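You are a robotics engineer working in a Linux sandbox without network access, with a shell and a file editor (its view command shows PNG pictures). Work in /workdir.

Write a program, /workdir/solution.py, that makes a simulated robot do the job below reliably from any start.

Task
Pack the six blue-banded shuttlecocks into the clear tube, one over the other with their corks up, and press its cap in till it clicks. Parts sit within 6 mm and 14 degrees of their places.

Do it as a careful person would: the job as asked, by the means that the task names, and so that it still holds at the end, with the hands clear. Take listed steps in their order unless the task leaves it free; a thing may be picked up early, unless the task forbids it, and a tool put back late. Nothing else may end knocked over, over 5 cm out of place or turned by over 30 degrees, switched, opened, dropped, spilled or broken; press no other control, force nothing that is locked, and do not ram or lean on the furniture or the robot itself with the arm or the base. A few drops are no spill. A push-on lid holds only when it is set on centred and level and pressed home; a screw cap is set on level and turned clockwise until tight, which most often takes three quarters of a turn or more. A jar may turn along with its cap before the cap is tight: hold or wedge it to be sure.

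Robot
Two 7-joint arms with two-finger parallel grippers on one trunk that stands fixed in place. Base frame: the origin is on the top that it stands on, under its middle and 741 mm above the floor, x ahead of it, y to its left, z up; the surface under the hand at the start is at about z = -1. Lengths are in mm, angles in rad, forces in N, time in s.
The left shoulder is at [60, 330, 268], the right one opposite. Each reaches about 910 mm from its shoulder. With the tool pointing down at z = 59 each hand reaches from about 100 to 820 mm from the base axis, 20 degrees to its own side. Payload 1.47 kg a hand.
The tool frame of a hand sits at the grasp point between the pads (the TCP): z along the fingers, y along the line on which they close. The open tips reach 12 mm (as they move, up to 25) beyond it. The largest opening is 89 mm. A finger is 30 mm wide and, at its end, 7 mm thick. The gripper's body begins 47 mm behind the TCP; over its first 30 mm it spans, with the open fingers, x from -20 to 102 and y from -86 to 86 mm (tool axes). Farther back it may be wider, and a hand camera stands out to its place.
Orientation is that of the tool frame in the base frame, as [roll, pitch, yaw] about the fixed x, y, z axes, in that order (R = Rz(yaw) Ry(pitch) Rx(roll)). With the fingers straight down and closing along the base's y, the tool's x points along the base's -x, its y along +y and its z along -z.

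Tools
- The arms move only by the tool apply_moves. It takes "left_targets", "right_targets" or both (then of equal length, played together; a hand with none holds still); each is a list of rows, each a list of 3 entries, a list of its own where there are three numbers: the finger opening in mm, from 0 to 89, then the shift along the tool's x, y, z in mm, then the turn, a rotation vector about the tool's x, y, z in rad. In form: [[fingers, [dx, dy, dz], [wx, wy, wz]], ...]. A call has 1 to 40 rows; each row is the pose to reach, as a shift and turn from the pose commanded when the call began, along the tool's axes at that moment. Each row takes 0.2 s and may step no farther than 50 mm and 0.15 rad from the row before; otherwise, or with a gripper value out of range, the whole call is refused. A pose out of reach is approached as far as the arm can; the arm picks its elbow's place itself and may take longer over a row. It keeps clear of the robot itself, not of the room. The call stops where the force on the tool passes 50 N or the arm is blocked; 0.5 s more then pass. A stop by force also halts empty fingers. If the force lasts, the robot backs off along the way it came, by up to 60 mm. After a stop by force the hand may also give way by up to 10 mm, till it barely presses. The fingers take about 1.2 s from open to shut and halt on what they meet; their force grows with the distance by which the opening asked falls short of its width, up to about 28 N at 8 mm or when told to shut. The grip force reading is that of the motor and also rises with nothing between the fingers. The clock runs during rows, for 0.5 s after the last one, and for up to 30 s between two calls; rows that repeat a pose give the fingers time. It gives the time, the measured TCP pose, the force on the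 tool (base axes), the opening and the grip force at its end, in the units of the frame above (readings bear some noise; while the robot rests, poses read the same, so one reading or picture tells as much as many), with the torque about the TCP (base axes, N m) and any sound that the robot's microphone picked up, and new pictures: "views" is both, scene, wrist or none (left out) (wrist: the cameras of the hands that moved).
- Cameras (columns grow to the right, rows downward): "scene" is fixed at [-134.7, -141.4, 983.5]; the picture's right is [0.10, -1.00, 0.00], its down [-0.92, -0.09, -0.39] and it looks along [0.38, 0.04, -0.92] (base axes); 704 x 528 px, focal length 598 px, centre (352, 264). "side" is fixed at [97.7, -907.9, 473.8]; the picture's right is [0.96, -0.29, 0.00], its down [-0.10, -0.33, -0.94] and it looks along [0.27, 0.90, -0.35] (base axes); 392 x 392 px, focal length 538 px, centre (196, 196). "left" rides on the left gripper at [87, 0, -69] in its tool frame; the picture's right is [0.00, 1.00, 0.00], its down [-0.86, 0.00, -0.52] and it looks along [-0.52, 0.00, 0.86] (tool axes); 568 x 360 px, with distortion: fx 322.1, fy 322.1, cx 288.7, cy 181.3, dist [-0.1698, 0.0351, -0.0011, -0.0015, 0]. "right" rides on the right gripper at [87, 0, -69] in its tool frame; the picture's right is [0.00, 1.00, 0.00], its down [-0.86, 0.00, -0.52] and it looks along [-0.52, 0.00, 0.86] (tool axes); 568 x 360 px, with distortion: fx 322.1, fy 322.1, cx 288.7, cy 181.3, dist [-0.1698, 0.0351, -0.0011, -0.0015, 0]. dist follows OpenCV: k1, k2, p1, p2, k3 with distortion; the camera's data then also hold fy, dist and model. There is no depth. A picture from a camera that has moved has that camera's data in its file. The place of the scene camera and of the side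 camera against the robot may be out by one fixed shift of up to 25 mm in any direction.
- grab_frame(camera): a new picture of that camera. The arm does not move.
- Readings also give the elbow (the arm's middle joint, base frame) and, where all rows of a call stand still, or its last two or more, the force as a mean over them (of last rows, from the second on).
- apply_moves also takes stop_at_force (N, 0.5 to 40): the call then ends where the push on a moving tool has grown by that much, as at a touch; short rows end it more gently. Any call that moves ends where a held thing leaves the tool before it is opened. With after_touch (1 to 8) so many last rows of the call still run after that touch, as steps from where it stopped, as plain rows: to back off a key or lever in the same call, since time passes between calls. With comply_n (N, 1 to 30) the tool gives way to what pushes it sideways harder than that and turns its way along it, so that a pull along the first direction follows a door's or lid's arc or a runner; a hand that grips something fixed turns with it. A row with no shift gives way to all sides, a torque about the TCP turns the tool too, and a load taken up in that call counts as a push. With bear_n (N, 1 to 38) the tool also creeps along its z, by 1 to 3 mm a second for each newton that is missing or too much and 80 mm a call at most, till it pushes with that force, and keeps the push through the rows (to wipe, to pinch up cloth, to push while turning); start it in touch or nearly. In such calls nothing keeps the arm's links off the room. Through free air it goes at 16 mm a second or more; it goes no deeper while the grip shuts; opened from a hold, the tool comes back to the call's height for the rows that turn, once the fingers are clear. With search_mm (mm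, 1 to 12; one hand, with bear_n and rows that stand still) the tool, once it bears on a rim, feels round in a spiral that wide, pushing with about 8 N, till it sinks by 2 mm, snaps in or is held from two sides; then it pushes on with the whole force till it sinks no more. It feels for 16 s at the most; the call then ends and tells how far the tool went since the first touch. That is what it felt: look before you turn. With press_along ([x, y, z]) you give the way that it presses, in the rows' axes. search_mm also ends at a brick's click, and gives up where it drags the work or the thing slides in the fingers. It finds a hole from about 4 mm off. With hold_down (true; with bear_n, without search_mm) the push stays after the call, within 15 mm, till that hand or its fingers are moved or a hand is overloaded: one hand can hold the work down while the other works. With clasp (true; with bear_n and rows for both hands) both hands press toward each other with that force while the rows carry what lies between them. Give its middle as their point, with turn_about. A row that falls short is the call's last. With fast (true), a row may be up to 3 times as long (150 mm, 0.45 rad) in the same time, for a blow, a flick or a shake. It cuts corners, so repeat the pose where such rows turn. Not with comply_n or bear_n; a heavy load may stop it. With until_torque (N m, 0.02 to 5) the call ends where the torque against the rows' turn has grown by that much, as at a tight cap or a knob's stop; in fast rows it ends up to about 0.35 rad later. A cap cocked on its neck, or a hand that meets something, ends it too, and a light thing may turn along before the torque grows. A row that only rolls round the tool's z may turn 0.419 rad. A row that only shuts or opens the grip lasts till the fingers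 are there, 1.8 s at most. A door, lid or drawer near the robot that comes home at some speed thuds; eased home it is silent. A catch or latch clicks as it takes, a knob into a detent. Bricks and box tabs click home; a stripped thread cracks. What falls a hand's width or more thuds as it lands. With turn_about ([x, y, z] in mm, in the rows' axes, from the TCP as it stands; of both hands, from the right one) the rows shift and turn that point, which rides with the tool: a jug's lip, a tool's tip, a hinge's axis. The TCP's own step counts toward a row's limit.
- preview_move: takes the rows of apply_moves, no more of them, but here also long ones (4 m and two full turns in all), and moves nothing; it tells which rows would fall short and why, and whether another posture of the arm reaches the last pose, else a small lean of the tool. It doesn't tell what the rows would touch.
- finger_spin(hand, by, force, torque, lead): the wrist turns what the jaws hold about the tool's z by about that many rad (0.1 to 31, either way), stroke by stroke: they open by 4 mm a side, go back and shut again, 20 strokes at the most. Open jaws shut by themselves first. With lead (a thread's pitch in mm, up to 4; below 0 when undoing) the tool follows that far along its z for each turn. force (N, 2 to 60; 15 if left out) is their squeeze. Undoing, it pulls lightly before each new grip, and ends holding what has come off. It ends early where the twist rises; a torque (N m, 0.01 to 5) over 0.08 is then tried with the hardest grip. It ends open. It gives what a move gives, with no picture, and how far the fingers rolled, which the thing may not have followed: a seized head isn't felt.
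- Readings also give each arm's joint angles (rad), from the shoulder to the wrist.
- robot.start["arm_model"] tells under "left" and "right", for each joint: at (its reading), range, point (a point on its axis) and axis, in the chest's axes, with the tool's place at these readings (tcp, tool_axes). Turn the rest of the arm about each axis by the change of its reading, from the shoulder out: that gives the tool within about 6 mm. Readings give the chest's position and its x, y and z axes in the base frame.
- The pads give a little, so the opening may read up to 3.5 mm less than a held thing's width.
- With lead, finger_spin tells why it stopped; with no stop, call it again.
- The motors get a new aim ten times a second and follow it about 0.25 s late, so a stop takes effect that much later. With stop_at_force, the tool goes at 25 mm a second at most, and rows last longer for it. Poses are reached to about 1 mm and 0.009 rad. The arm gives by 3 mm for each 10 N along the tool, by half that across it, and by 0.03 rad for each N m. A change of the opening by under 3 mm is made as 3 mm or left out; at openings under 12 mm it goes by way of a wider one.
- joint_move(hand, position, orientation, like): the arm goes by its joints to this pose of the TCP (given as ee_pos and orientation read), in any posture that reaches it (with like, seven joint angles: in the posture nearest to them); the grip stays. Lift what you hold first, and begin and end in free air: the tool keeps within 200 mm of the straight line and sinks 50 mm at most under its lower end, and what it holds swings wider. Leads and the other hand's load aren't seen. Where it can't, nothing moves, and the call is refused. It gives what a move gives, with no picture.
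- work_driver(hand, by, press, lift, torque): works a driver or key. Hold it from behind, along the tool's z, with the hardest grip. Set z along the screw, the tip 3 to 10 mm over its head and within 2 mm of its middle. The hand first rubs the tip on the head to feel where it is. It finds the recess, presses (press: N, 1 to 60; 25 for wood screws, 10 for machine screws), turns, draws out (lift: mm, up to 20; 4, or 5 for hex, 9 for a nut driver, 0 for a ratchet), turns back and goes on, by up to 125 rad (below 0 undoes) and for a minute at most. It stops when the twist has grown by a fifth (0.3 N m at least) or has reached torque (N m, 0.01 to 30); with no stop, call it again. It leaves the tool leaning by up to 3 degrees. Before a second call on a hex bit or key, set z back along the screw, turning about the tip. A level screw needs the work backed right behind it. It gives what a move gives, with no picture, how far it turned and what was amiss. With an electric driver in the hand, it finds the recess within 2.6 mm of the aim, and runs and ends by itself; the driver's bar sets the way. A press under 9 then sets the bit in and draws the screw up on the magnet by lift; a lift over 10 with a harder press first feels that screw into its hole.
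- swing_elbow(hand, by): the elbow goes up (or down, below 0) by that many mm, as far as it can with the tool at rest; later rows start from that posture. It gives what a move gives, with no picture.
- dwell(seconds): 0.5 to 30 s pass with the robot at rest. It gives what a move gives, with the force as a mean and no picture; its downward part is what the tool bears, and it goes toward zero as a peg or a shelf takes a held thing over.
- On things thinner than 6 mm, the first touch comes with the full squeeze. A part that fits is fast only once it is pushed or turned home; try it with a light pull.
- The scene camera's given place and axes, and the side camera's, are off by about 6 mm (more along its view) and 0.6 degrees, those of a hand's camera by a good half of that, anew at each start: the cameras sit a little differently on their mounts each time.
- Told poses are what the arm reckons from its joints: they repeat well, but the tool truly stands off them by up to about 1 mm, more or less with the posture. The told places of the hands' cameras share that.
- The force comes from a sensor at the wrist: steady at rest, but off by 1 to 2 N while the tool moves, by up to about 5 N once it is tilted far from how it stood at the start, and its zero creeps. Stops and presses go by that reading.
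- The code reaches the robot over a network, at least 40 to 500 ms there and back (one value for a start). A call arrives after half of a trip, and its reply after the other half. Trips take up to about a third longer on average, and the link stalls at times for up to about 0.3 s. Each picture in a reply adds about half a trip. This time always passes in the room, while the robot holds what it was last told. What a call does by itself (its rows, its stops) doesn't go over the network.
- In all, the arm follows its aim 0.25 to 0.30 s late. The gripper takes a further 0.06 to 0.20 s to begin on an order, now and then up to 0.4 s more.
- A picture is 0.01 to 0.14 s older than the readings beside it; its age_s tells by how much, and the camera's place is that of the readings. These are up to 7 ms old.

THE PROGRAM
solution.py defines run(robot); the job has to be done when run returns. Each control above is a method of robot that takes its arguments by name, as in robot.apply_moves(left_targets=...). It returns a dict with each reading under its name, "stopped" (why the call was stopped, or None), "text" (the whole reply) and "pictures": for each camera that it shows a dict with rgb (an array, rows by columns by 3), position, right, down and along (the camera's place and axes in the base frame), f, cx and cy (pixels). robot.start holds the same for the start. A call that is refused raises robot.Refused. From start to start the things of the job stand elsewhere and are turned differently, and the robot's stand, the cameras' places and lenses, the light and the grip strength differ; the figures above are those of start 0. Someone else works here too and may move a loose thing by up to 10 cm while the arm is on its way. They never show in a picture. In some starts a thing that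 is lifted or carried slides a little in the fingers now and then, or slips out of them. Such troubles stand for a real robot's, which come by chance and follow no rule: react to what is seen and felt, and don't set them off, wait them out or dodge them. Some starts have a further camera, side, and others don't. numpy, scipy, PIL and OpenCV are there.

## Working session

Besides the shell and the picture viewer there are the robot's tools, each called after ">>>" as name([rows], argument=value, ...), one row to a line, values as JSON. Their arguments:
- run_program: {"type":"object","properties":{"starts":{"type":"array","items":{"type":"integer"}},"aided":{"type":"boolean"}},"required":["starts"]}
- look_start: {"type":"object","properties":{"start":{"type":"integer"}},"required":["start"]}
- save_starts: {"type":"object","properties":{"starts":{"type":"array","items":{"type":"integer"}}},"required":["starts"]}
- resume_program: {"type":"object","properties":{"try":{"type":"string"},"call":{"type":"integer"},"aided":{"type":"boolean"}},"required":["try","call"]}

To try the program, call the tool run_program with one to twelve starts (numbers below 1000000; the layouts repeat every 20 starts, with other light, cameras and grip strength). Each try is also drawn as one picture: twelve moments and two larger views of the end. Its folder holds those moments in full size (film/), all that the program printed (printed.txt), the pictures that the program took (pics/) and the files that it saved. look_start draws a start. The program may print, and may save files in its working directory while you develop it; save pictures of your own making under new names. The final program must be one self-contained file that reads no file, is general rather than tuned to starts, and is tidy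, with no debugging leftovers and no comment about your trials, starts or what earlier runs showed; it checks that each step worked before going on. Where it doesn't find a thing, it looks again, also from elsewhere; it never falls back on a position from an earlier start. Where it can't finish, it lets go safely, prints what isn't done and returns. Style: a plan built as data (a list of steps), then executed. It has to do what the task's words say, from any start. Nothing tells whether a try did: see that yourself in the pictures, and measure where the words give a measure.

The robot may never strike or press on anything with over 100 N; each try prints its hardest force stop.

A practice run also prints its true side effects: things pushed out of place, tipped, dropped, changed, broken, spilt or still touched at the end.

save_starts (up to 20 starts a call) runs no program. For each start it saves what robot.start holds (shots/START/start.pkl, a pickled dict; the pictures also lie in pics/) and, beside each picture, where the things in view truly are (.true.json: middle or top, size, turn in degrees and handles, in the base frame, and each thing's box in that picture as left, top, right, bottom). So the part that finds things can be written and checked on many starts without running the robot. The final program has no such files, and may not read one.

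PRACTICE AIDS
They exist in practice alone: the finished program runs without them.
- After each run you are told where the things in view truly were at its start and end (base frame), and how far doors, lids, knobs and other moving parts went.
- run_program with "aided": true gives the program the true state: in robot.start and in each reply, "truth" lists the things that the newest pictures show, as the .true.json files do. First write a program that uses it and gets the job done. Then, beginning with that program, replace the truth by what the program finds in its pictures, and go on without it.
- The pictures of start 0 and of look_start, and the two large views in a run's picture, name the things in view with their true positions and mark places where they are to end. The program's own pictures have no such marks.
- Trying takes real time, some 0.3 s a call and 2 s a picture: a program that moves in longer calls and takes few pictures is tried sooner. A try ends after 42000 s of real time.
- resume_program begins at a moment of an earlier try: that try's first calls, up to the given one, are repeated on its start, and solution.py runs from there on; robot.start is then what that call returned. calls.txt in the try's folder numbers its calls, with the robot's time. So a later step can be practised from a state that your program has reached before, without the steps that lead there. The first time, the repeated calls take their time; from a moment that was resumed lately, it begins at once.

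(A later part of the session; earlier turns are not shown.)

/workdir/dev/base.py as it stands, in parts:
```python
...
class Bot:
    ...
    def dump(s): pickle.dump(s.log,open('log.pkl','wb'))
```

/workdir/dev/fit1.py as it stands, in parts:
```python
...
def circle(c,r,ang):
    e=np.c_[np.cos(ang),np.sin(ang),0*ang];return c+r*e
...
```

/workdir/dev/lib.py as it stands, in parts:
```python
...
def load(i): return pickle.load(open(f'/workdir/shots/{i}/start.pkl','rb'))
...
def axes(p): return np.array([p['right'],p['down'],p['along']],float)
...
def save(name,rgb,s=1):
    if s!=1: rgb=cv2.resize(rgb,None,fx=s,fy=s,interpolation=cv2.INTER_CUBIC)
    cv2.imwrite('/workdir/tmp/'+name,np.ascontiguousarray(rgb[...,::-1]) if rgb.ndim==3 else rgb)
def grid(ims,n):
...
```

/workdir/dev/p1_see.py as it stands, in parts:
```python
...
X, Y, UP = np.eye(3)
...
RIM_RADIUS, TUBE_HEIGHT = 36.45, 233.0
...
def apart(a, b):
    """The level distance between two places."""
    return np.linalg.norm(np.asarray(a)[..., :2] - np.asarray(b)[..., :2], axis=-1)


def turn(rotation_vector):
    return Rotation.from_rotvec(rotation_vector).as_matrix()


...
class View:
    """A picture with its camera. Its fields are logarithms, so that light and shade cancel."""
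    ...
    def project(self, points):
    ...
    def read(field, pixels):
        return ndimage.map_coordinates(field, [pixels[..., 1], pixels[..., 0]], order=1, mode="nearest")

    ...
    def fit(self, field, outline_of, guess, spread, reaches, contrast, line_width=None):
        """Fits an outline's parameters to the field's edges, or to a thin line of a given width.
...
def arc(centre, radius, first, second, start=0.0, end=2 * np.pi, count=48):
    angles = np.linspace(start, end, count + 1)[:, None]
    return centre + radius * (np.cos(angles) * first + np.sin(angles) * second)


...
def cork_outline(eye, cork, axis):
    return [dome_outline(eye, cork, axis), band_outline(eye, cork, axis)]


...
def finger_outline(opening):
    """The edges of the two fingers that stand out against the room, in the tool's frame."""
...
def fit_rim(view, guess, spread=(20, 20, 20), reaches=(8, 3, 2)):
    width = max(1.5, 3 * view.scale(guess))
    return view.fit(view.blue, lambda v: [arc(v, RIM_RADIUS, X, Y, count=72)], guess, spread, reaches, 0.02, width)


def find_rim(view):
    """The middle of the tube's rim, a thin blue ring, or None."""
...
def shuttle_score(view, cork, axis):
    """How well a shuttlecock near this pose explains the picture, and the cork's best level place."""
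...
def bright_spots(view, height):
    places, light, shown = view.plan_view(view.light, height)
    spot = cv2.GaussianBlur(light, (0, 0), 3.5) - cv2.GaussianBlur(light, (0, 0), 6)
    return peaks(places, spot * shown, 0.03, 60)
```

View /workdir/runs/008_start6/film.png

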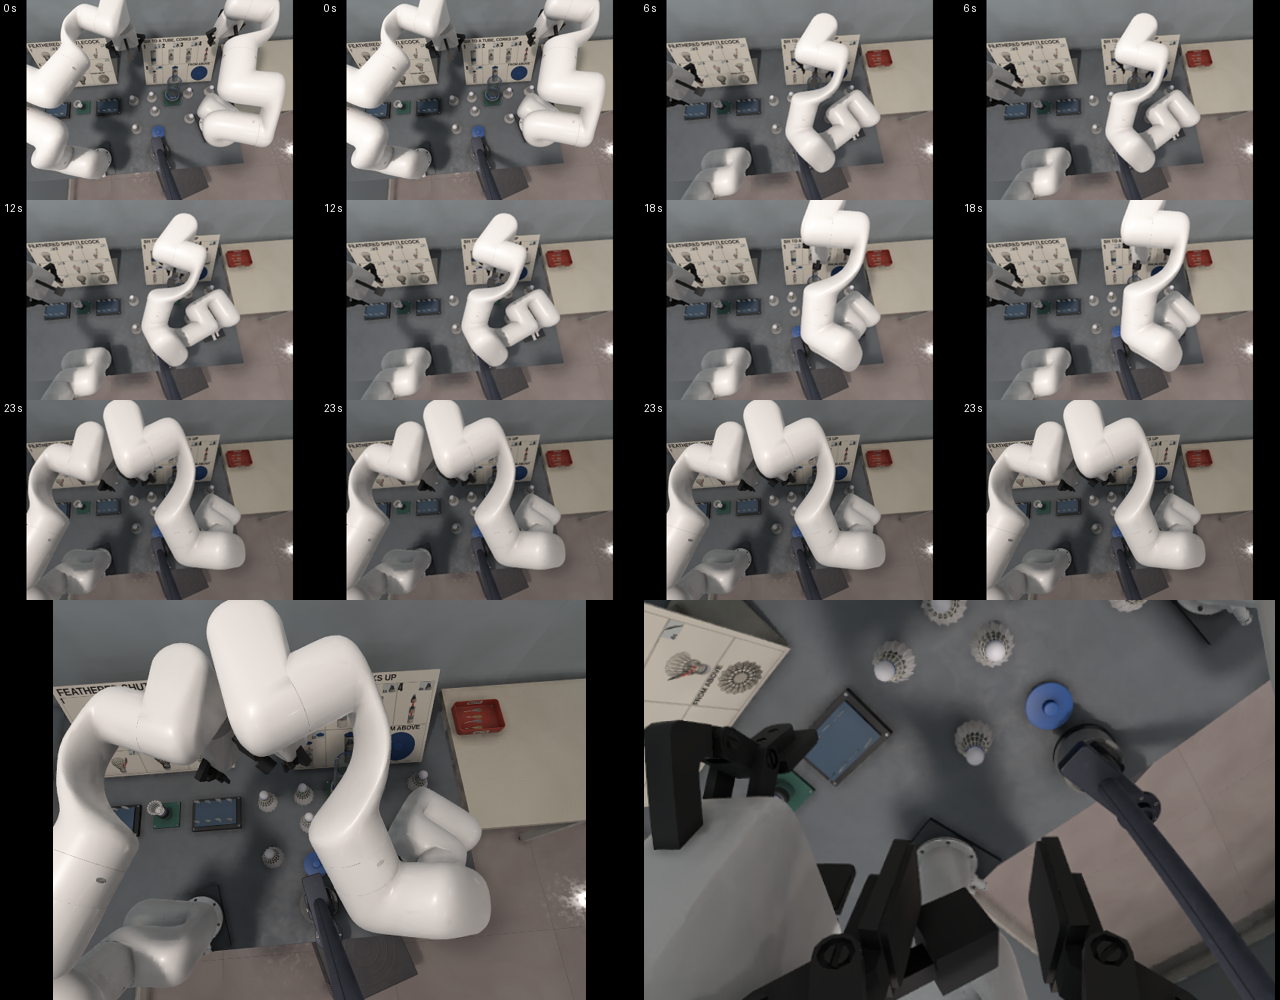

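```bash
cd /workdir/dev; cat > t3.py <<'E'
from p1_see import *
import p1_see as M
import lib,time,pickle,copy
np.set_printoptions(precision=2,suppress=True,linewidth=200)
def remount(v,p,m):
    w=copy.copy(v);told=lib.axes(p);w.eye=p['position']+m[:3]@told;w.axes=turn(m[3:6]).T@told;return w
out=[]
for s in(1,2,4,7,16):
  L=pickle.load(open(f'../runs/008_start{s}/log.pkl','rb'))
  for h in('right','left'):
    D=[d for t,d in L if t=='cal' and h in d['pictures']];P=[d['pictures'][h] for d in D];V=[View(p) for p in P]
    rims=[find_rim(v) for v in V]
    rim=np.mean([r for r in rims if r is not None],0)
    rims=[fit_rim(v,rim,reaches=(14,4,2))[0] for v in V]
    rc=[v.axes@(r-v.eye) for v,r in zip(V,rims)]
    obs=[];C=[]
    for i,v in enumerate(V):
        for g in bright_spots(v,rim[2]-161):
            sc,c=shuttle_score(v,g,UP)
            if sc>.9:
                c,sh=v.fit(v.light,lambda c:cork_outline(v.eye,c,UP),c,[10,10,1],(3,2),.05)
                if sh<.85:continue
                k=[k for k,a in enumerate(C) if apart(a,c)<25]
                if not k:C.append(c);k=[len(C)-1]
                obs.append((i,k[0],v.project(c)))
    def res(x,parts=False):
        W=[remount(v,p,x[:6]) for v,p in zip(V,P)]
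        a=np.array([w.eye+x[9]*r@w.axes-x[6:9] for w,r in zip(W,rc)])
        b=np.array([W[i].project(np.r_[x[11+2*k:13+2*k],x[10]])-uv for i,k,uv in obs])
        return (a,b) if parts else np.r_[a.ravel()/.4,b.ravel()/.7,x[:3]/2,x[3:6]/.004]
    x=least_squares(res,np.r_[np.zeros(6),rim,1,rim[2]-161,np.array(C)[:,:2].ravel()],x_scale='jac').x
    a,b=res(x,True)
    print(s,h,x[:3],x[3:6]*1000,'rim',x[6:9],round(x[9]*RIM_RADIUS,2),'cork',round(x[8]-x[10],1),a.std(0),b.std(0),len(obs))
    # finger calibration
    for d,p,v in list(zip(D,P,V))[:4]:
        R=Rotation.from_euler('xyz',d[h+'_orientation']).as_matrix();t=np.array(d[h+'_ee_pos']);w=d[h+'_gripper_width']
        F=[(l@R.T+t-v.eye)@v.axes.T for l in finger_outline(w)]
        m,sh=v.fit(-v.light,lambda m:[((l-m[:3])@turn(m[3:]))@v.axes+v.eye for l in F],np.zeros(6),[2,2,2,.004,.004,.004],(18,8,3,2),.1)
        W=remount(v,p,m);W0=remount(v,p,x[:6])
        e=[R.T@(W.eye+(W0.axes@(q-W0.eye))@W.axes-q) for q in(t+R[:,2]*15,t+R[:,2]*90)]
        print('    ',w,round(sh,2),m[:3],m[3:]*1000,e[0],e[1])
    out.append((s,h,x))
pickle.dump(out,open('cal.pkl','wb'))
E
python3 t3.py
```

```text
1 right [-2.55  0.94  0.6 ] [2.13 2.58 1.77] rim [ 309.45 -138.    232.7 ] 35.67 cork 163.1 [0.36 0.14 0.79] [0.19 0.19] 14
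     88.7 0.92 [-2.08  0.4  -0.97] [-1.69 -0.37  3.28] [ 0.94  0.07 -1.39] [ 0.65 -0.06 -1.38]
     45.2 0.94 [-2.37  0.82 -1.81] [-0.38  0.75 -0.13] [ 1.13  0.01 -2.21] [ 0.94 -0.18 -2.21]
     25.9 0.96 [-2.79  0.76 -0.63] [-0.47  2.12 -0.47] [ 0.58 -0.24 -1.18] [ 0.38 -0.37 -1.18]
     88.4 0.92 [-2.5   0.61 -1.78] [-2.16  0.03 -0.06] [ 1.18 -0.19 -2.24] [ 0.86 -0.43 -2.24]
1 left [-0.93  5.44  3.27] [2.73 1.76 1.54] rim [ 309.79 -138.03  240.6 ] 35.56 cork 161.0 [0.21 0.26 1.17] [0.21 0.12] 13
     88.7 1.0 [-1.05  1.32  8.01] [-1.42  1.33  1.24] [ 0.73 -0.16  5.84] [ 0.42 -0.19  5.84]
     44.8 0.9 [-0.93  1.42  7.12] [-0.51  3.24 -0.09] [1.17 0.2  5.11] [0.93 0.23 5.1 ]
     25.9 0.94 [-1.14  1.19  7.34] [-0.44  0.79 -0.33] [ 1.27 -0.26  5.43] [ 1.02 -0.39  5.42]
     88.7 1.0 [-0.92  1.02  7.94] [-2.1  -0.03 -0.55] [ 0.95 -0.13  5.9 ] [ 0.58 -0.33  5.9 ]
2 right [-1.05 -2.1  -1.31] [ 7.19 -0.69  0.55] rim [ 346.44 -112.23  231.97] 35.66 cork 161.0 [0.35 0.3  0.74] [0.39 0.17] 14
     88.9 1.0 [-0.8  -3.3  -2.38] [ 0.57 -2.64  1.54] [ 1.01 -0.02 -0.86] [ 0.51 -0.11 -0.85]
     44.4 0.81 [-1.42 -3.07 -1.74] [1.55 0.38 2.28] [ 0.59 -0.29 -0.36] [ 0.16 -0.16 -0.37]
     25.5 0.96 [-0.97 -3.25 -1.78] [0.9  2.27 6.66] [ 0.69  0.23 -0.36] [ 0.22  0.66 -0.36]
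     88.5 0.94 [-1.56 -3.12 -2.64] [ 1.04  0.24 -8.02] [ 1.06 -0.12 -1.15] [ 0.61 -0.39 -1.15]
2 left [-0.3   2.62  1.6 ] [2.59 0.27 0.53] rim [ 346.74 -112.14  230.25] 35.55 cork 161.8 [0.26 0.3  0.73] [0.15 0.23] 14
     88.9 0.92 [-0.25  2.53 -1.58] [-2.3  -0.17 -2.28] [ 1.3   0.07 -3.1 ] [ 0.94 -0.07 -3.1 ]
     45.1 0.96 [-0.54  2.73 -1.67] [-1.07  0.44 -2.49] [ 1.29 -0.13 -3.17] [ 1.02 -0.23 -3.18]
     25.9 0.88 [-0.3   2.59 -0.84] [-0.87  0.13 -2.58] [ 1.02  0.06 -2.35] [ 0.76 -0.07 -2.34]
     88.9 0.96 [-0.64  2.3  -1.16] [-2.02 -0.51 -0.89] [ 1.32 -0.4  -2.59] [ 0.97 -0.51 -2.59]
4 right [ 1.07 -2.93 -1.8 ] [-0.7   1.13  0.46] rim [375.69 -75.44 225.54] 35.5 cork 164.8 [0.24 0.17 0.95] [0.31 0.35] 10
     88.7 1.0 [ 1.29 -3.66 -3.17] [-1.26 -0.66 -4.24] [ 1.25  0.16 -0.84] [ 1.2  -0.14 -0.83]
     45.3 0.88 [ 1.4  -3.39 -3.81] [ 0.44 -4.21 -7.97] [ 1.52 -0.02 -1.41] [ 1.61 -0.69 -1.42]
     26.0 1.0 [ 0.77 -3.53 -2.85] [ 0.69  3.48 -4.08] [ 1.17  0.14 -0.48] [ 1.28  0.12 -0.49]
     88.3 0.94 [ 1.2  -3.93 -2.78] [-1.72  0.44 -4.61] [ 1.27  0.23 -0.4 ] [ 1.2  -0.01 -0.4 ]
4 left [2.32 5.34 3.28] [8.78 3.24 0.88] rim [375.46 -75.83 224.28] 35.65 cork 161.1 [0.26 0.32 0.7 ] [0.15 0.2 ] 13
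     88.7 1.0 [2.22 4.07 2.18] [-1.05  3.18 -5.62] [ 0.84  0.06 -1.11] [ 0.11 -0.2  -1.12]
     45.0 0.85 [2.46 4.48 0.91] [-0.64  0.82 -7.7 ] [ 1.18  0.11 -2.36] [ 0.48 -0.37 -2.36]
     25.7 0.83 [1.41 4.42 1.96] [-0.76  9.89 -4.49] [ 0.66 -0.01 -1.43] [-0.06  0.22 -1.43]
     88.7 0.88 [2.02 4.45 1.78] [-0.75  2.91 -6.52] [ 0.76 -0.13 -1.61] [ 0.04 -0.44 -1.61]
7 right [-1.63 -0.11 -0.06] [ 0.73  0.24 -0.12] rim [ 269.79 -138.05  221.77] 35.77 cork 161.7 [0.26 0.15 0.83] [0.2  0.18] 19
     88.8 0.98 [-1.78  0.2  -2.49] [-1.46 -1.1  -5.85] [ 0.81 -0.14 -2.43] [ 0.65 -0.45 -2.43]
     45.1 0.9 [-1.86  0.58 -2.43] [-0.4  -0.68 -2.97] [ 0.53 -0.25 -2.48] [ 0.44 -0.41 -2.48]
     25.9 0.98 [-2.06  0.63 -1.53] [-0.45  1.81 -3.13] [ 0.04 -0.16 -1.76] [-0.04 -0.18 -1.77]
     88.8 0.98 [-1.61  0.38 -2.67] [-2.52 -0.4  -1.32] [ 0.65 -0.02 -2.77] [ 0.4  -0.1  -2.78]
7 left [-0.53  5.57  3.36] [ 5.67 -1.79 -0.89] rim [ 270.49 -137.74  228.77] 35.73 cork 161.5 [0.22 0.28 0.72] [0.28 0.15] 15
     88.8 1.0 [-0.91  1.36  7.43] [-1.34  0.11 -6.46] [ 0.89 -0.01  5.08] [ 0.37 -0.1   5.08]
     44.8 1.0 [-1.41  1.56  7.41] [-0.55  3.26 -6.57] [ 0.81 -0.13  5.04] [ 0.34 -0.02  5.04]
     25.9 0.79 [-1.19  1.65  6.92] [-0.29  3.04 -7.52] [1.02 0.06 4.57] [0.57 0.12 4.55]
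     88.8 1.0 [-0.53  1.76  7.06] [-2.26 -0.17 -5.3 ] [0.7  0.29 4.49] [0.11 0.22 4.49]
16 right [-2.19  0.99  0.57] [3.31 1.53 1.69] rim [354.18 -33.17 231.91] 35.69 cork 163.0 [0.19 0.16 0.69] [0.18 0.09] 15
     88.7 0.98 [-1.82 -0.72  1.29] [-1.01  0.1  -1.69] [0.74 0.29 1.14] [0.41 0.06 1.14]
     45.2 0.98 [-2.   -0.36  0.56] [ 0.26 -1.45 -2.02] [ 0.92 -0.05  0.42] [ 0.69 -0.39  0.42]
     26.0 0.94 [-2.39 -0.22  1.65] [0.18 3.05 0.23] [0.22 0.01 1.28] [-0.01  0.05  1.28]
     88.7 0.83 [-1.77 -0.79  0.82] [-1.14  0.37 -1.46] [1.02 0.38 0.77] [0.68 0.18 0.76]
16 left [2.94 4.26 2.52] [-4.02  1.44 -0.72] rim [354.4  -33.25 239.88] 35.63 cork 161.7 [0.18 0.28 0.47] [0.18 0.13] 32
     88.7 0.56 [-1.23  2.02  4.73] [  0.2   -2.94 -82.53] [ 1.03 -2.43  3.34] [ 1.23 -5.9   3.25]
     45.2 0.94 [ 2.04 -0.42  9.34] [  0.56   8.62 -10.17] [0.84 0.19 8.65] [1.18 0.29 8.65]
     26.0 0.85 [ 1.94 -0.75 10.01] [  0.52   6.75 -11.77] [ 0.75 -0.1   9.38] [ 1.09 -0.2   9.38]
     88.7 0.75 [-1.88 -0.7   2.32] [ -0.19   1.19 -50.57] [ 4.6 -3.5  2.7] [ 4.84 -5.46  2.69]
```

```bash
cd /workdir/dev; python3 - <<'E'
s=open('t3.py').read()
s=s[:s.index("    # finger calibration")]+"    print(a.T)\n"
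s=s.replace("for s in(1,2,4,7,16)","for s in(1,7)")
exec(s)
v=V[1];r,sh=fit_rim(v,rims[1]);print(sh)
a=cv2.resize(P[1]['rgb'],None,fx=6,fy=6,interpolation=cv2.INTER_CUBIC)
for u in v.project(arc(r,RIM_RADIUS,X,Y))*6+2.5:cv2.circle(a,tuple(u.round().astype(int)),2,(255,0,0),-1)
b=cv2.resize((np.clip(v.blue+.2,0,1)*255).astype(np.uint8),None,fx=6,fy=6,interpolation=cv2.INTER_CUBIC)
lib.save('a.png',lib.grid([a[750:1700,1200:2300],b[750:1700,1200:2300]],2),.8)
E
```

```text
1 right [-2.55  0.94  0.6 ] [2.13 2.58 1.77] rim [ 309.45 -138.    232.7 ] 35.67 cork 163.1 [0.36 0.14 0.79] [0.19 0.19] 14
[[-0.47  0.15  0.28  0.47 -0.02 -0.59  0.18]
 [-0.22 -0.13  0.19  0.09  0.13  0.03 -0.09]
 [ 0.48 -0.18  1.03  0.11 -0.71 -1.42  0.7 ]]
1 left [-0.93  5.44  3.27] [2.73 1.76 1.54] rim [ 309.79 -138.03  240.6 ] 35.56 cork 161.0 [0.21 0.26 1.17] [0.21 0.12] 13
[[-0.16 -0.17  0.06  0.2   0.32  0.08 -0.32]
 [-0.21 -0.17  0.05 -0.24  0.04 -0.04  0.58]
 [ 0.83 -0.11 -0.4   0.13  0.35  1.63 -2.44]]
7 right [-1.63 -0.11 -0.06] [ 0.73  0.24 -0.12] rim [ 269.79 -138.05  221.77] 35.77 cork 161.7 [0.26 0.15 0.83] [0.2  0.18] 19
[[-0.21 -0.09  0.18  0.2  -0.1  -0.39  0.42]
 [-0.27 -0.14  0.01  0.09 -0.01  0.18  0.14]
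 [ 0.88  0.39  0.33  0.07 -0.84 -1.57  0.74]]
7 left [-0.53  5.57  3.36] [ 5.67 -1.79 -0.89] rim [ 270.49 -137.74  228.77] 35.73 cork 161.5 [0.22 0.28 0.72] [0.28 0.15] 15
[[ 0.08 -0.5   0.06 -0.05  0.15  0.05  0.21]
 [-0.11 -0.05 -0.28 -0.25  0.04  0.01  0.63]
 [ 0.8   0.78  0.26 -0.61 -0.18  0.31 -1.36]]
1.0
```

View /workdir/tmp/a.png

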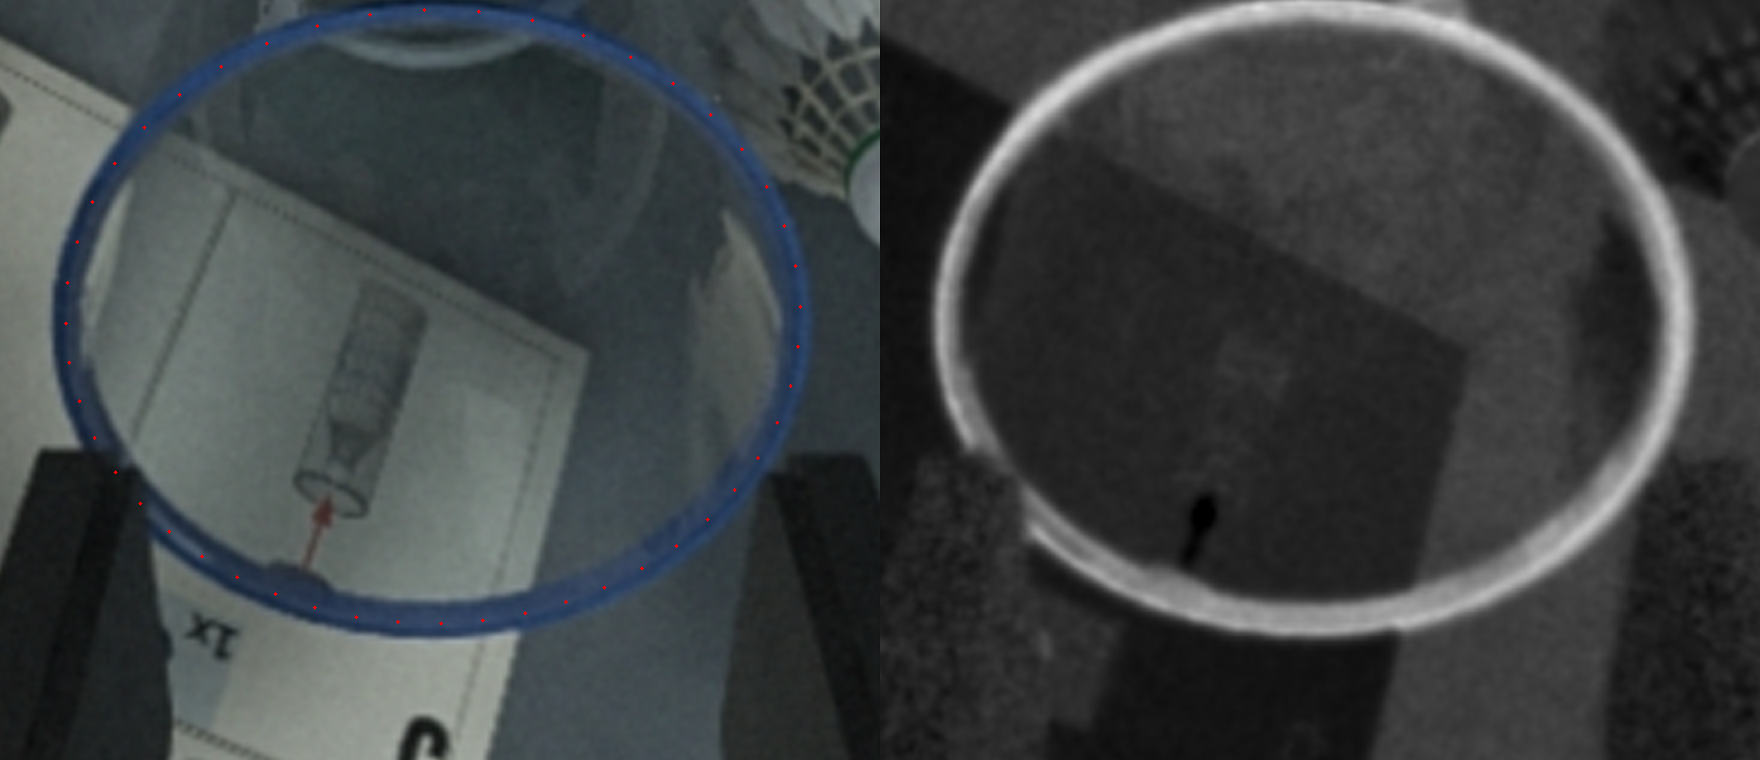

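```bash
cd /workdir && ls dev runs && cat dev/p1_see.py
```

```text
dev:
base.py
cal.pkl
e1.py
e2.py
e3.py
e4.py
e5.py
fit1.py
fit2.py
fit3.py
fit4.py
lib.py
p1_see.py
t1.py
t2.py
t3.py
x0.npy

runs:
002_start1
003_start0
004_start0
005_start0
006_start0
007_start0
008_start1
008_start13
008_start16
008_start2
008_start4
008_start6
008_start7
008_start8
"""Packs the six blue-banded shuttlecocks into the tube and presses its cap in.

Lengths are in mm, angles in rad, forces in N; places are in the base frame.
"""
from dataclasses import dataclass

import cv2
import numpy as np
from scipy import ndimage
from scipy.optimize import least_squares
from scipy.spatial.transform import Rotation

X, Y, UP = np.eye(3)

# A shuttlecock, measured along its axis from the middle of the cork's dome.
CORK_RADIUS = 13.0
BAND_TOP, BAND_FOOT = -6.7, -10.7
SKIRT_FOOT, SKIRT_RADIUS = -72.0, 32.0
VANE_TOP, VANE_RADIUS = -45.0, 24.0
LYING_SLOPE = -0.26
# The tube, measured from the middle of its blue rim.
RIM_RADIUS, TUBE_HEIGHT = 36.45, 233.0
# The cap, measured from the middle of its upper face.
CAP_RADIUS, CAP_HEIGHT = 38.4, 11.0
KNOB_RADIUS, KNOB_HEIGHT = 12.0, 12.0


def unit(v):
    return v / (np.linalg.norm(v, axis=-1, keepdims=True) + 1e-12)


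def heading(angle, slope=0.0):
    return np.array([np.cos(angle) * np.cos(slope), np.sin(angle) * np.cos(slope), np.sin(slope)])


def bearing(v):
    return np.arctan2(v[..., 1], v[..., 0])


def wrap(angle):
    return (angle + np.pi) % (2 * np.pi) - np.pi


def apart(a, b):
    """The level distance between two places."""
    return np.linalg.norm(np.asarray(a)[..., :2] - np.asarray(b)[..., :2], axis=-1)


def turn(rotation_vector):
    return Rotation.from_rotvec(rotation_vector).as_matrix()


def turn_of(matrix):
    return Rotation.from_matrix(matrix).as_rotvec()


# ---------------------------------------------------------------- pictures

class View:
    """A picture with its camera. Its fields are logarithms, so that light and shade cancel."""

    def __init__(self, picture, mount=np.zeros(6)):
        told = np.array([picture["right"], picture["down"], picture["along"]], float)
        self.eye = np.array(picture["position"], float) + mount[:3] @ told
        self.axes = turn(mount[3:]).T @ told
        self.focal = np.array([picture["f"], picture.get("fy", picture["f"])])
        self.centre = np.array([picture["cx"], picture["cy"]])
        self.dist = np.array(picture.get("dist", np.zeros(5)), float)
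        smooth = cv2.GaussianBlur(np.asarray(picture["rgb"], np.float32), (0, 0), 0.6)
        red, green, blue = np.moveaxis(np.log(smooth + 20.0), -1, 0)
        self.size = np.array(red.shape[::-1])
        self.light = red
        self.blue = blue - red - np.median(blue - red)
        self.green = green - red - np.median(green - red)
        self.clear = np.ones(red.shape, np.uint8)

    def project(self, points):
        x, y, depth = np.moveaxis((points - self.eye) @ self.axes.T, -1, 0)
        depth = np.maximum(depth, 0.5 * np.hypot(x, y) + 1e-6)
        x, y = x / depth, y / depth
        k1, k2, p1, p2, k3 = self.dist
        r2 = x * x + y * y
        scale = 1 + r2 * (k1 + r2 * (k2 + r2 * k3))
        bent = [x * scale + 2 * p1 * x * y + p2 * (r2 + 2 * x * x),
                y * scale + 2 * p2 * x * y + p1 * (r2 + 2 * y * y)]
        return np.stack(bent, -1) * self.focal + self.centre

    def scale(self, point):
        """Pixels for a millimetre at a point."""
        return self.focal[0] / np.linalg.norm(point - self.eye)

    @staticmethod
    def read(field, pixels):
        return ndimage.map_coordinates(field, [pixels[..., 1], pixels[..., 0]], order=1, mode="nearest")

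    def shows(self, pixels):
        inside = np.all((pixels > 2) & (pixels < self.size - 3), axis=-1)
        return inside & (self.read(self.clear, pixels) > 0)

    def hide(self, corners):
        """Marks what lies behind a convex body as unseen."""
        cv2.fillConvexPoly(self.clear, cv2.convexHull(self.project(corners).round().astype(np.int32)), 0)

    def edges(self, outline):
        """Pixels on an outline (lines that run anticlockwise round a thing) and their outward normals."""
        lines = [self.project(line) for line in outline]
        pixels = np.concatenate([(line[1:] + line[:-1]) / 2 for line in lines])
        along = unit(np.concatenate([np.diff(line, axis=0) for line in lines]))
        return pixels, along[:, ::-1] * [-1, 1]

    def support(self, field, outline, width, contrast, shifts=np.zeros((1, 2))):
        """For each shift of an outline, the share of it where the field falls outward."""
        pixels, normals = self.edges(outline)
        pixels = pixels + shifts[:, None]
        fall = self.read(field, pixels - width * normals) - self.read(field, pixels + width * normals)
        shown = self.shows(pixels)
        votes = np.sum(np.clip(fall / contrast, -0.5, 1) * shown, axis=1)
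        return votes / np.maximum(shown.sum(axis=1), 0.7 * len(normals))

    def fit(self, field, outline_of, guess, spread, reaches, contrast, line_width=None):
        """Fits an outline's parameters to the field's edges, or to a thin line of a given width.

        Returns the parameters and the share of the outline that agrees with the picture.
        """
        guess = np.array(guess, float)
        found, share = guess, 0.0
        for reach in reaches:
            pixels, normals = self.edges(outline_of(found))
            steps = np.arange(-reach - 6, reach + 6.01, 0.2)
            profile = self.read(field, pixels[:, None] + steps[:, None] * normals[:, None])
            if line_width:
                answer = (ndimage.gaussian_filter1d(profile, 1.7 * line_width)
                          - ndimage.gaussian_filter1d(profile, 4.0 * line_width))
            else:
                answer = -15 * ndimage.gaussian_filter1d(profile, 4, order=1)
            answer = answer * (np.abs(steps) <= reach) * (1 - 0.3 * (steps / reach) ** 2)
            aims = pixels + steps[answer.argmax(axis=1), None] * normals
            shown = self.shows(pixels)
            used = shown & (answer.max(axis=1) > contrast)

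            def misses(values):
                return np.sum((self.edges(outline_of(values))[0] - aims) * normals, axis=1)[used]

            found = least_squares(lambda v: np.r_[misses(v), 0.5 * (v - guess) / spread], found,
                                  loss="soft_l1", f_scale=0.5, x_scale=spread, max_nfev=15).x
            share = np.sum(np.abs(misses(found)) < 1.5) / max(shown.sum(), 0.5 * len(shown))
        return found, share

    def plan_view(self, field, height):
        """The field as it lies on a level plane before the robot: places (2 mm apart) and values."""
        x, y = np.meshgrid(np.arange(-100.0, 660, 2), np.arange(-600.0, 600, 2), indexing="ij")
        places = np.stack([x, y, np.full_like(x, height)], -1)
        pixels = self.project(places)
        return places, self.read(field, pixels), self.shows(pixels)


def peaks(places, score, least, most):
    top = (score == ndimage.maximum_filter(score, 9)) & (score > least)
    return places[top][np.argsort(-score[top])[:most]]


# ---------------------------------------------------------------- outlines

def arc(centre, radius, first, second, start=0.0, end=2 * np.pi, count=48):
    angles = np.linspace(start, end, count + 1)[:, None]
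    return centre + radius * (np.cos(angles) * first + np.sin(angles) * second)


def across(axis, toward):
    """Two directions square to an axis; the first is the nearest to the given one."""
    second = unit(np.cross(axis, toward + 1e-6 * X))
    return np.cross(second, axis), second


def dome_outline(eye, cork, axis, start=np.pi / 2, end=3 * np.pi / 2):
    distance = np.linalg.norm(eye - cork)
    sight = (eye - cork) / distance
    lean = CORK_RADIUS / distance
    return arc(cork + CORK_RADIUS * lean * sight, CORK_RADIUS * np.sqrt(1 - lean ** 2),
               *across(sight, -axis), start, end, 24)


def band_outline(eye, cork, axis, height=BAND_TOP, half=1.2):
    return arc(cork + height * axis, CORK_RADIUS, *across(axis, eye - cork), -half, half, 18)


def cork_outline(eye, cork, axis):
    return [dome_outline(eye, cork, axis), band_outline(eye, cork, axis)]


def skirt_outline(eye, cork, axis):
    near, side = across(axis, eye - cork)
    foot = cork + SKIRT_FOOT * axis
    above, beside = (eye - foot) @ axis, (eye - foot) @ near
    taper = (SKIRT_RADIUS - VANE_RADIUS) / (VANE_TOP - SKIRT_FOOT)
    half = np.arccos(np.clip((SKIRT_RADIUS - above * taper) / (beside + 1e-6), -1, 1))
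    hem = arc(foot, SKIRT_RADIUS, near, side, -half, half if above > 0 else half - 2 * np.pi, 28)
    if half > 2.4:
        return [hem]
    tops = arc(cork + VANE_TOP * axis, VANE_RADIUS, near, side, -half, half, 1)
    return [np.linspace(tops[0], hem[0], 6), hem, np.linspace(hem[-1], tops[1], 6)]


def fingertip(opening):
    """How far the fingertips reach beyond the TCP."""
    return np.interp(opening, [0, 26, 38, 50, 70, 89], [25.0, 24.6, 23.7, 22.3, 18.2, 12.0])


def finger_outline(opening):
    """The edges of the two fingers that stand out against the room, in the tool's frame."""
    inner, outer, tip = opening / 2, opening / 2 + 7, fingertip(opening)
    ends = [[(15, outer, tip - 14), (15, outer, tip - 3)], [(15, outer - 1, tip), (15, inner + 3, tip)],
            [(11, inner, tip), (-11, inner, tip)], [(-15, inner, tip - 4), (-15, inner, tip - 18)]]
    lines = [np.linspace(*pair, 7) for pair in ends]
    return lines + [line[::-1] * [1, -1, 1] for line in lines]


# ---------------------------------------------------------------- finding things

def fit_rim(view, guess, spread=(20, 20, 20), reaches=(8, 3, 2)):
    width = max(1.5, 3 * view.scale(guess))
    return view.fit(view.blue, lambda v: [arc(v, RIM_RADIUS, X, Y, count=72)], guess, spread, reaches, 0.02, width)


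def find_rim(view):
    """The middle of the tube's rim, a thin blue ring, or None."""
    thin = cv2.morphologyEx(view.blue, cv2.MORPH_TOPHAT, np.ones((11, 11), np.uint8))
    places, values, shown = view.plan_view(np.minimum(thin, 0.25), TUBE_HEIGHT - 5)
    off_ring = np.abs(2 * np.hypot(*np.mgrid[-24:25, -24:25]) - RIM_RADIUS)
    ring, flanks = off_ring < 2, (off_ring > 4) & (off_ring < 9)
    score = cv2.filter2D(values * shown, -1, ring / ring.sum() - flanks / flanks.sum())
    for guess in peaks(places, score, 0.05, 3):
        rim, share = fit_rim(view, guess)
        if share > 0.7 and abs(rim[2] - guess[2]) < 40:
            return rim
    return None


def band_colour(view, cork, axis):
    """Evidence for a blue band (above zero) or a green one (below); larger from near and from the side."""
    sight = unit(view.eye - cork)
    heights = np.linspace(BAND_TOP + 3, BAND_FOOT - 4, 14)
    pixels = view.project(np.array([band_outline(view.eye, cork, axis, h, 0.9) for h in heights]))
    if not view.shows(pixels).all():
        return 0.0
    blue, green = view.read(view.blue, pixels).mean(axis=1), view.read(view.green, pixels).mean(axis=1)
    k = np.argmax(green + 0.5 * blue)
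    breadth = (BAND_TOP - BAND_FOOT) * np.linalg.norm(np.cross(sight, axis)) * view.scale(cork)
    return blue[k], green[k], breadth


def shuttle_score(view, cork, axis):
    """How well a shuttlecock near this pose explains the picture, and the cork's best level place."""
    scale = view.scale(cork)
    moves = np.array([(x, y, 0.0) for x in range(-4, 5, 2) for y in range(-4, 5, 2)])
    shifts = view.project(cork + moves) - view.project(cork)
    head = view.support(view.light, cork_outline(view.eye, cork, axis), 1 + 1.5 * scale, 0.2, shifts)
    skirt = view.support(view.light, skirt_outline(view.eye, cork, axis), 1 + 4 * scale, 0.2, shifts)
    score = (head + skirt + np.minimum(head, skirt)) / 3
    return score.max(), cork + moves[score.argmax()]


def bright_spots(view, height):
    places, light, shown = view.plan_view(view.light, height)
    spot = cv2.GaussianBlur(light, (0, 0), 3.5) - cv2.GaussianBlur(light, (0, 0), 6)
    return peaks(places, spot * shown, 0.03, 60)
```

```bash
cd /workdir && cat dev/base.py && cat dev/lib.py && cat dev/t3.py
```

```text
import numpy as np, cv2, pickle, time
from scipy.spatial.transform import Rotation as Rot
def down(yaw=0.0,tilt=0.0):
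    return Rot.from_euler('z',yaw).as_matrix()@np.diag([-1.,1,-1])@Rot.from_euler('y',tilt).as_matrix()
class Bot:
    def __init__(s,robot):
        s.r=robot;s.st=dict(robot.start);s.grip={h:s.st[h+'_gripper_width'] for h in('left','right')};s.log=[];s.cmd={h:s.pose(h) for h in s.grip}
    def pose(s,h): return np.array(s.st[h+'_ee_pos'],float),Rot.from_euler('xyz',s.st[h+'_orientation']).as_matrix()
    def up(s,r,tag=''):
        s.st.update(r);s.log.append((tag,dict(s.st)))
        return r
    def show(s,h,tag,p,R):
        d=s.st;pm,Rm=s.pose(h)
        print(tag,d['time'],'e',np.round(pm-p,1),np.round(Rot.from_matrix(Rm@R.T).as_rotvec()*1000),'F',d[h+'_contact_force'],'w',d[h+'_gripper_width'],d[h+'_grasp_force'],'q',np.round(d[h+'_joint angles'],1),d['stopped'] or '',[l for l in d['text'].split('\n') if not l.startswith(('left_','right_','chest','time')) and 'allow a turn' not in l] or '')
    def go(s,h,p,R=None,g=None,step=40,turn=.14,hold=0,views='none',tag='',**k):
        p0,R0=s.cmd[h];R=R0 if R is None else R
        p=p0 if p is None else np.array(p,float)
        if g is not None:s.grip[h]=g
        d=R0.T@(p-p0);w=Rot.from_matrix(R0.T@R).as_rotvec()
        n=int(max(1,np.ceil(np.linalg.norm(d)/step),np.ceil(np.linalg.norm(w)/turn)))
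        rows=[[float(s.grip[h]),(d*i/n).tolist(),(w*i/n).tolist()] for i in range(1,n+1)]
        rows+=[rows[-1]]*hold
        r=s.up(s.r.apply_moves(**{h+'_targets':rows},views=views,**k),tag)
        s.cmd[h]=s.pose(h) if r['stopped'] or 'bear_n' in k else (p,R)
        s.show(h,tag+' ->'+str(np.round(p,1)),p,R);return r
    def grab(s,c,tag=''):
        r=s.r.grab_frame(camera=c);s.log.append((tag,{**s.st,**r}));return r['pictures'][c]
    def dump(s): pickle.dump(s.log,open('log.pkl','wb'))
import pickle,numpy as np,cv2,json,glob,os
def load(i): return pickle.load(open(f'/workdir/shots/{i}/start.pkl','rb'))
def loadpic(path):
    p=json.load(open(path.replace('.png','.json')))
    for k in ('position','right','down','along','dist'):
        if k in p: p[k]=np.array(p[k],float)
    p['rgb']=cv2.imread(path)[...,::-1].copy()
    return p
def axes(p): return np.array([p['right'],p['down'],p['along']],float)
def Kd(p):
    return np.array([[p['f'],0,p['cx']],[0,p.get('fy',p['f']),p['cy']],[0,0,1.]]),np.array(p.get('dist',np.zeros(5)),float)
def proj(p,X):
    X=np.asarray(X,float); c=(X-p['position'])@axes(p).T
    x=c[...,0]/c[...,2];y=c[...,1]/c[...,2]
    K,d=Kd(p);r2=x*x+y*y
    s=1+d[0]*r2+d[1]*r2*r2+d[4]*r2**3
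    xd=x*s+2*d[2]*x*y+d[3]*(r2+2*x*x);yd=y*s+d[2]*(r2+2*y*y)+2*d[3]*x*y
    return np.stack([K[0,0]*xd+K[0,2],K[1,1]*yd+K[1,2]],-1)
def ray(p,uv):
    K,d=Kd(p);uv=np.asarray(uv,float)
    n=cv2.undistortPointsIter(uv.reshape(-1,1,2),K,d,None,None,(3,50,1e-9)).reshape(-1,2)
    v=np.c_[n,np.ones(len(n))]@axes(p)
    v/=np.linalg.norm(v,axis=1,keepdims=True)
    return v.reshape(uv.shape[:-1]+(3,))
def onz(p,uv,z):
    v=ray(p,uv);return p['position']+v*((z-p['position'][2])/v[...,2:3])
def tri(obs):
    A=np.zeros((3,3));b=np.zeros(3)
    for p,uv in obs:
        v=ray(p,uv);M=np.eye(3)-np.outer(v,v);A+=M;b+=M@p['position']
    X=np.linalg.solve(A,b)
    return X,[np.round(proj(p,X)-uv,1) for p,uv in obs]
def save(name,rgb,s=1):
    if s!=1: rgb=cv2.resize(rgb,None,fx=s,fy=s,interpolation=cv2.INTER_CUBIC)
    cv2.imwrite('/workdir/tmp/'+name,np.ascontiguousarray(rgb[...,::-1]) if rgb.ndim==3 else rgb)
def grid(ims,n):
    h=max(a.shape[0] for a in ims);w=max(a.shape[1] for a in ims)
    rows=(len(ims)+n-1)//n
    m=np.zeros((rows*h,n*w,3),np.uint8)
    for i,a in enumerate(ims):
        if a.ndim==2:a=np.dstack([a]*3)
        m[i//n*h:i//n*h+a.shape[0],i%n*w:i%n*w+a.shape[1]]=a
    return m
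from p1_see import *
import p1_see as M
import lib,time,pickle,copy
np.set_printoptions(precision=2,suppress=True,linewidth=200)
def remount(v,p,m):
    w=copy.copy(v);told=lib.axes(p);w.eye=p['position']+m[:3]@told;w.axes=turn(m[3:6]).T@told;return w
out=[]
for s in(1,2,4,7,16):
  L=pickle.load(open(f'../runs/008_start{s}/log.pkl','rb'))
  for h in('right','left'):
    D=[d for t,d in L if t=='cal' and h in d['pictures']];P=[d['pictures'][h] for d in D];V=[View(p) for p in P]
    rims=[find_rim(v) for v in V]
    rim=np.mean([r for r in rims if r is not None],0)
    rims=[fit_rim(v,rim,reaches=(14,4,2))[0] for v in V]
    rc=[v.axes@(r-v.eye) for v,r in zip(V,rims)]
    obs=[];C=[]
    for i,v in enumerate(V):
        for g in bright_spots(v,rim[2]-161):
            sc,c=shuttle_score(v,g,UP)
            if sc>.9:
                c,sh=v.fit(v.light,lambda c:cork_outline(v.eye,c,UP),c,[10,10,1],(3,2),.05)
                if sh<.85:continue
                k=[k for k,a in enumerate(C) if apart(a,c)<25]
                if not k:C.append(c);k=[len(C)-1]
                obs.append((i,k[0],v.project(c)))
    def res(x,parts=False):
        W=[remount(v,p,x[:6]) for v,p in zip(V,P)]
        a=np.array([w.eye+x[9]*r@w.axes-x[6:9] for w,r in zip(W,rc)])
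        b=np.array([W[i].project(np.r_[x[11+2*k:13+2*k],x[10]])-uv for i,k,uv in obs])
        return (a,b) if parts else np.r_[a.ravel()/.4,b.ravel()/.7,x[:3]/2,x[3:6]/.004]
    x=least_squares(res,np.r_[np.zeros(6),rim,1,rim[2]-161,np.array(C)[:,:2].ravel()],x_scale='jac').x
    a,b=res(x,True)
    print(s,h,x[:3],x[3:6]*1000,'rim',x[6:9],round(x[9]*RIM_RADIUS,2),'cork',round(x[8]-x[10],1),a.std(0),b.std(0),len(obs))
    # finger calibration
    for d,p,v in list(zip(D,P,V))[:4]:
        R=Rotation.from_euler('xyz',d[h+'_orientation']).as_matrix();t=np.array(d[h+'_ee_pos']);w=d[h+'_gripper_width']
        F=[(l@R.T+t-v.eye)@v.axes.T for l in finger_outline(w)]
        m,sh=v.fit(-v.light,lambda m:[((l-m[:3])@turn(m[3:]))@v.axes+v.eye for l in F],np.zeros(6),[2,2,2,.004,.004,.004],(18,8,3,2),.1)
        W=remount(v,p,m);W0=remount(v,p,x[:6])
        e=[R.T@(W.eye+(W0.axes@(q-W0.eye))@W.axes-q) for q in(t+R[:,2]*15,t+R[:,2]*90)]
        print('    ',w,round(sh,2),m[:3],m[3:]*1000,e[0],e[1])
    out.append((s,h,x))
pickle.dump(out,open('cal.pkl','wb'))
```

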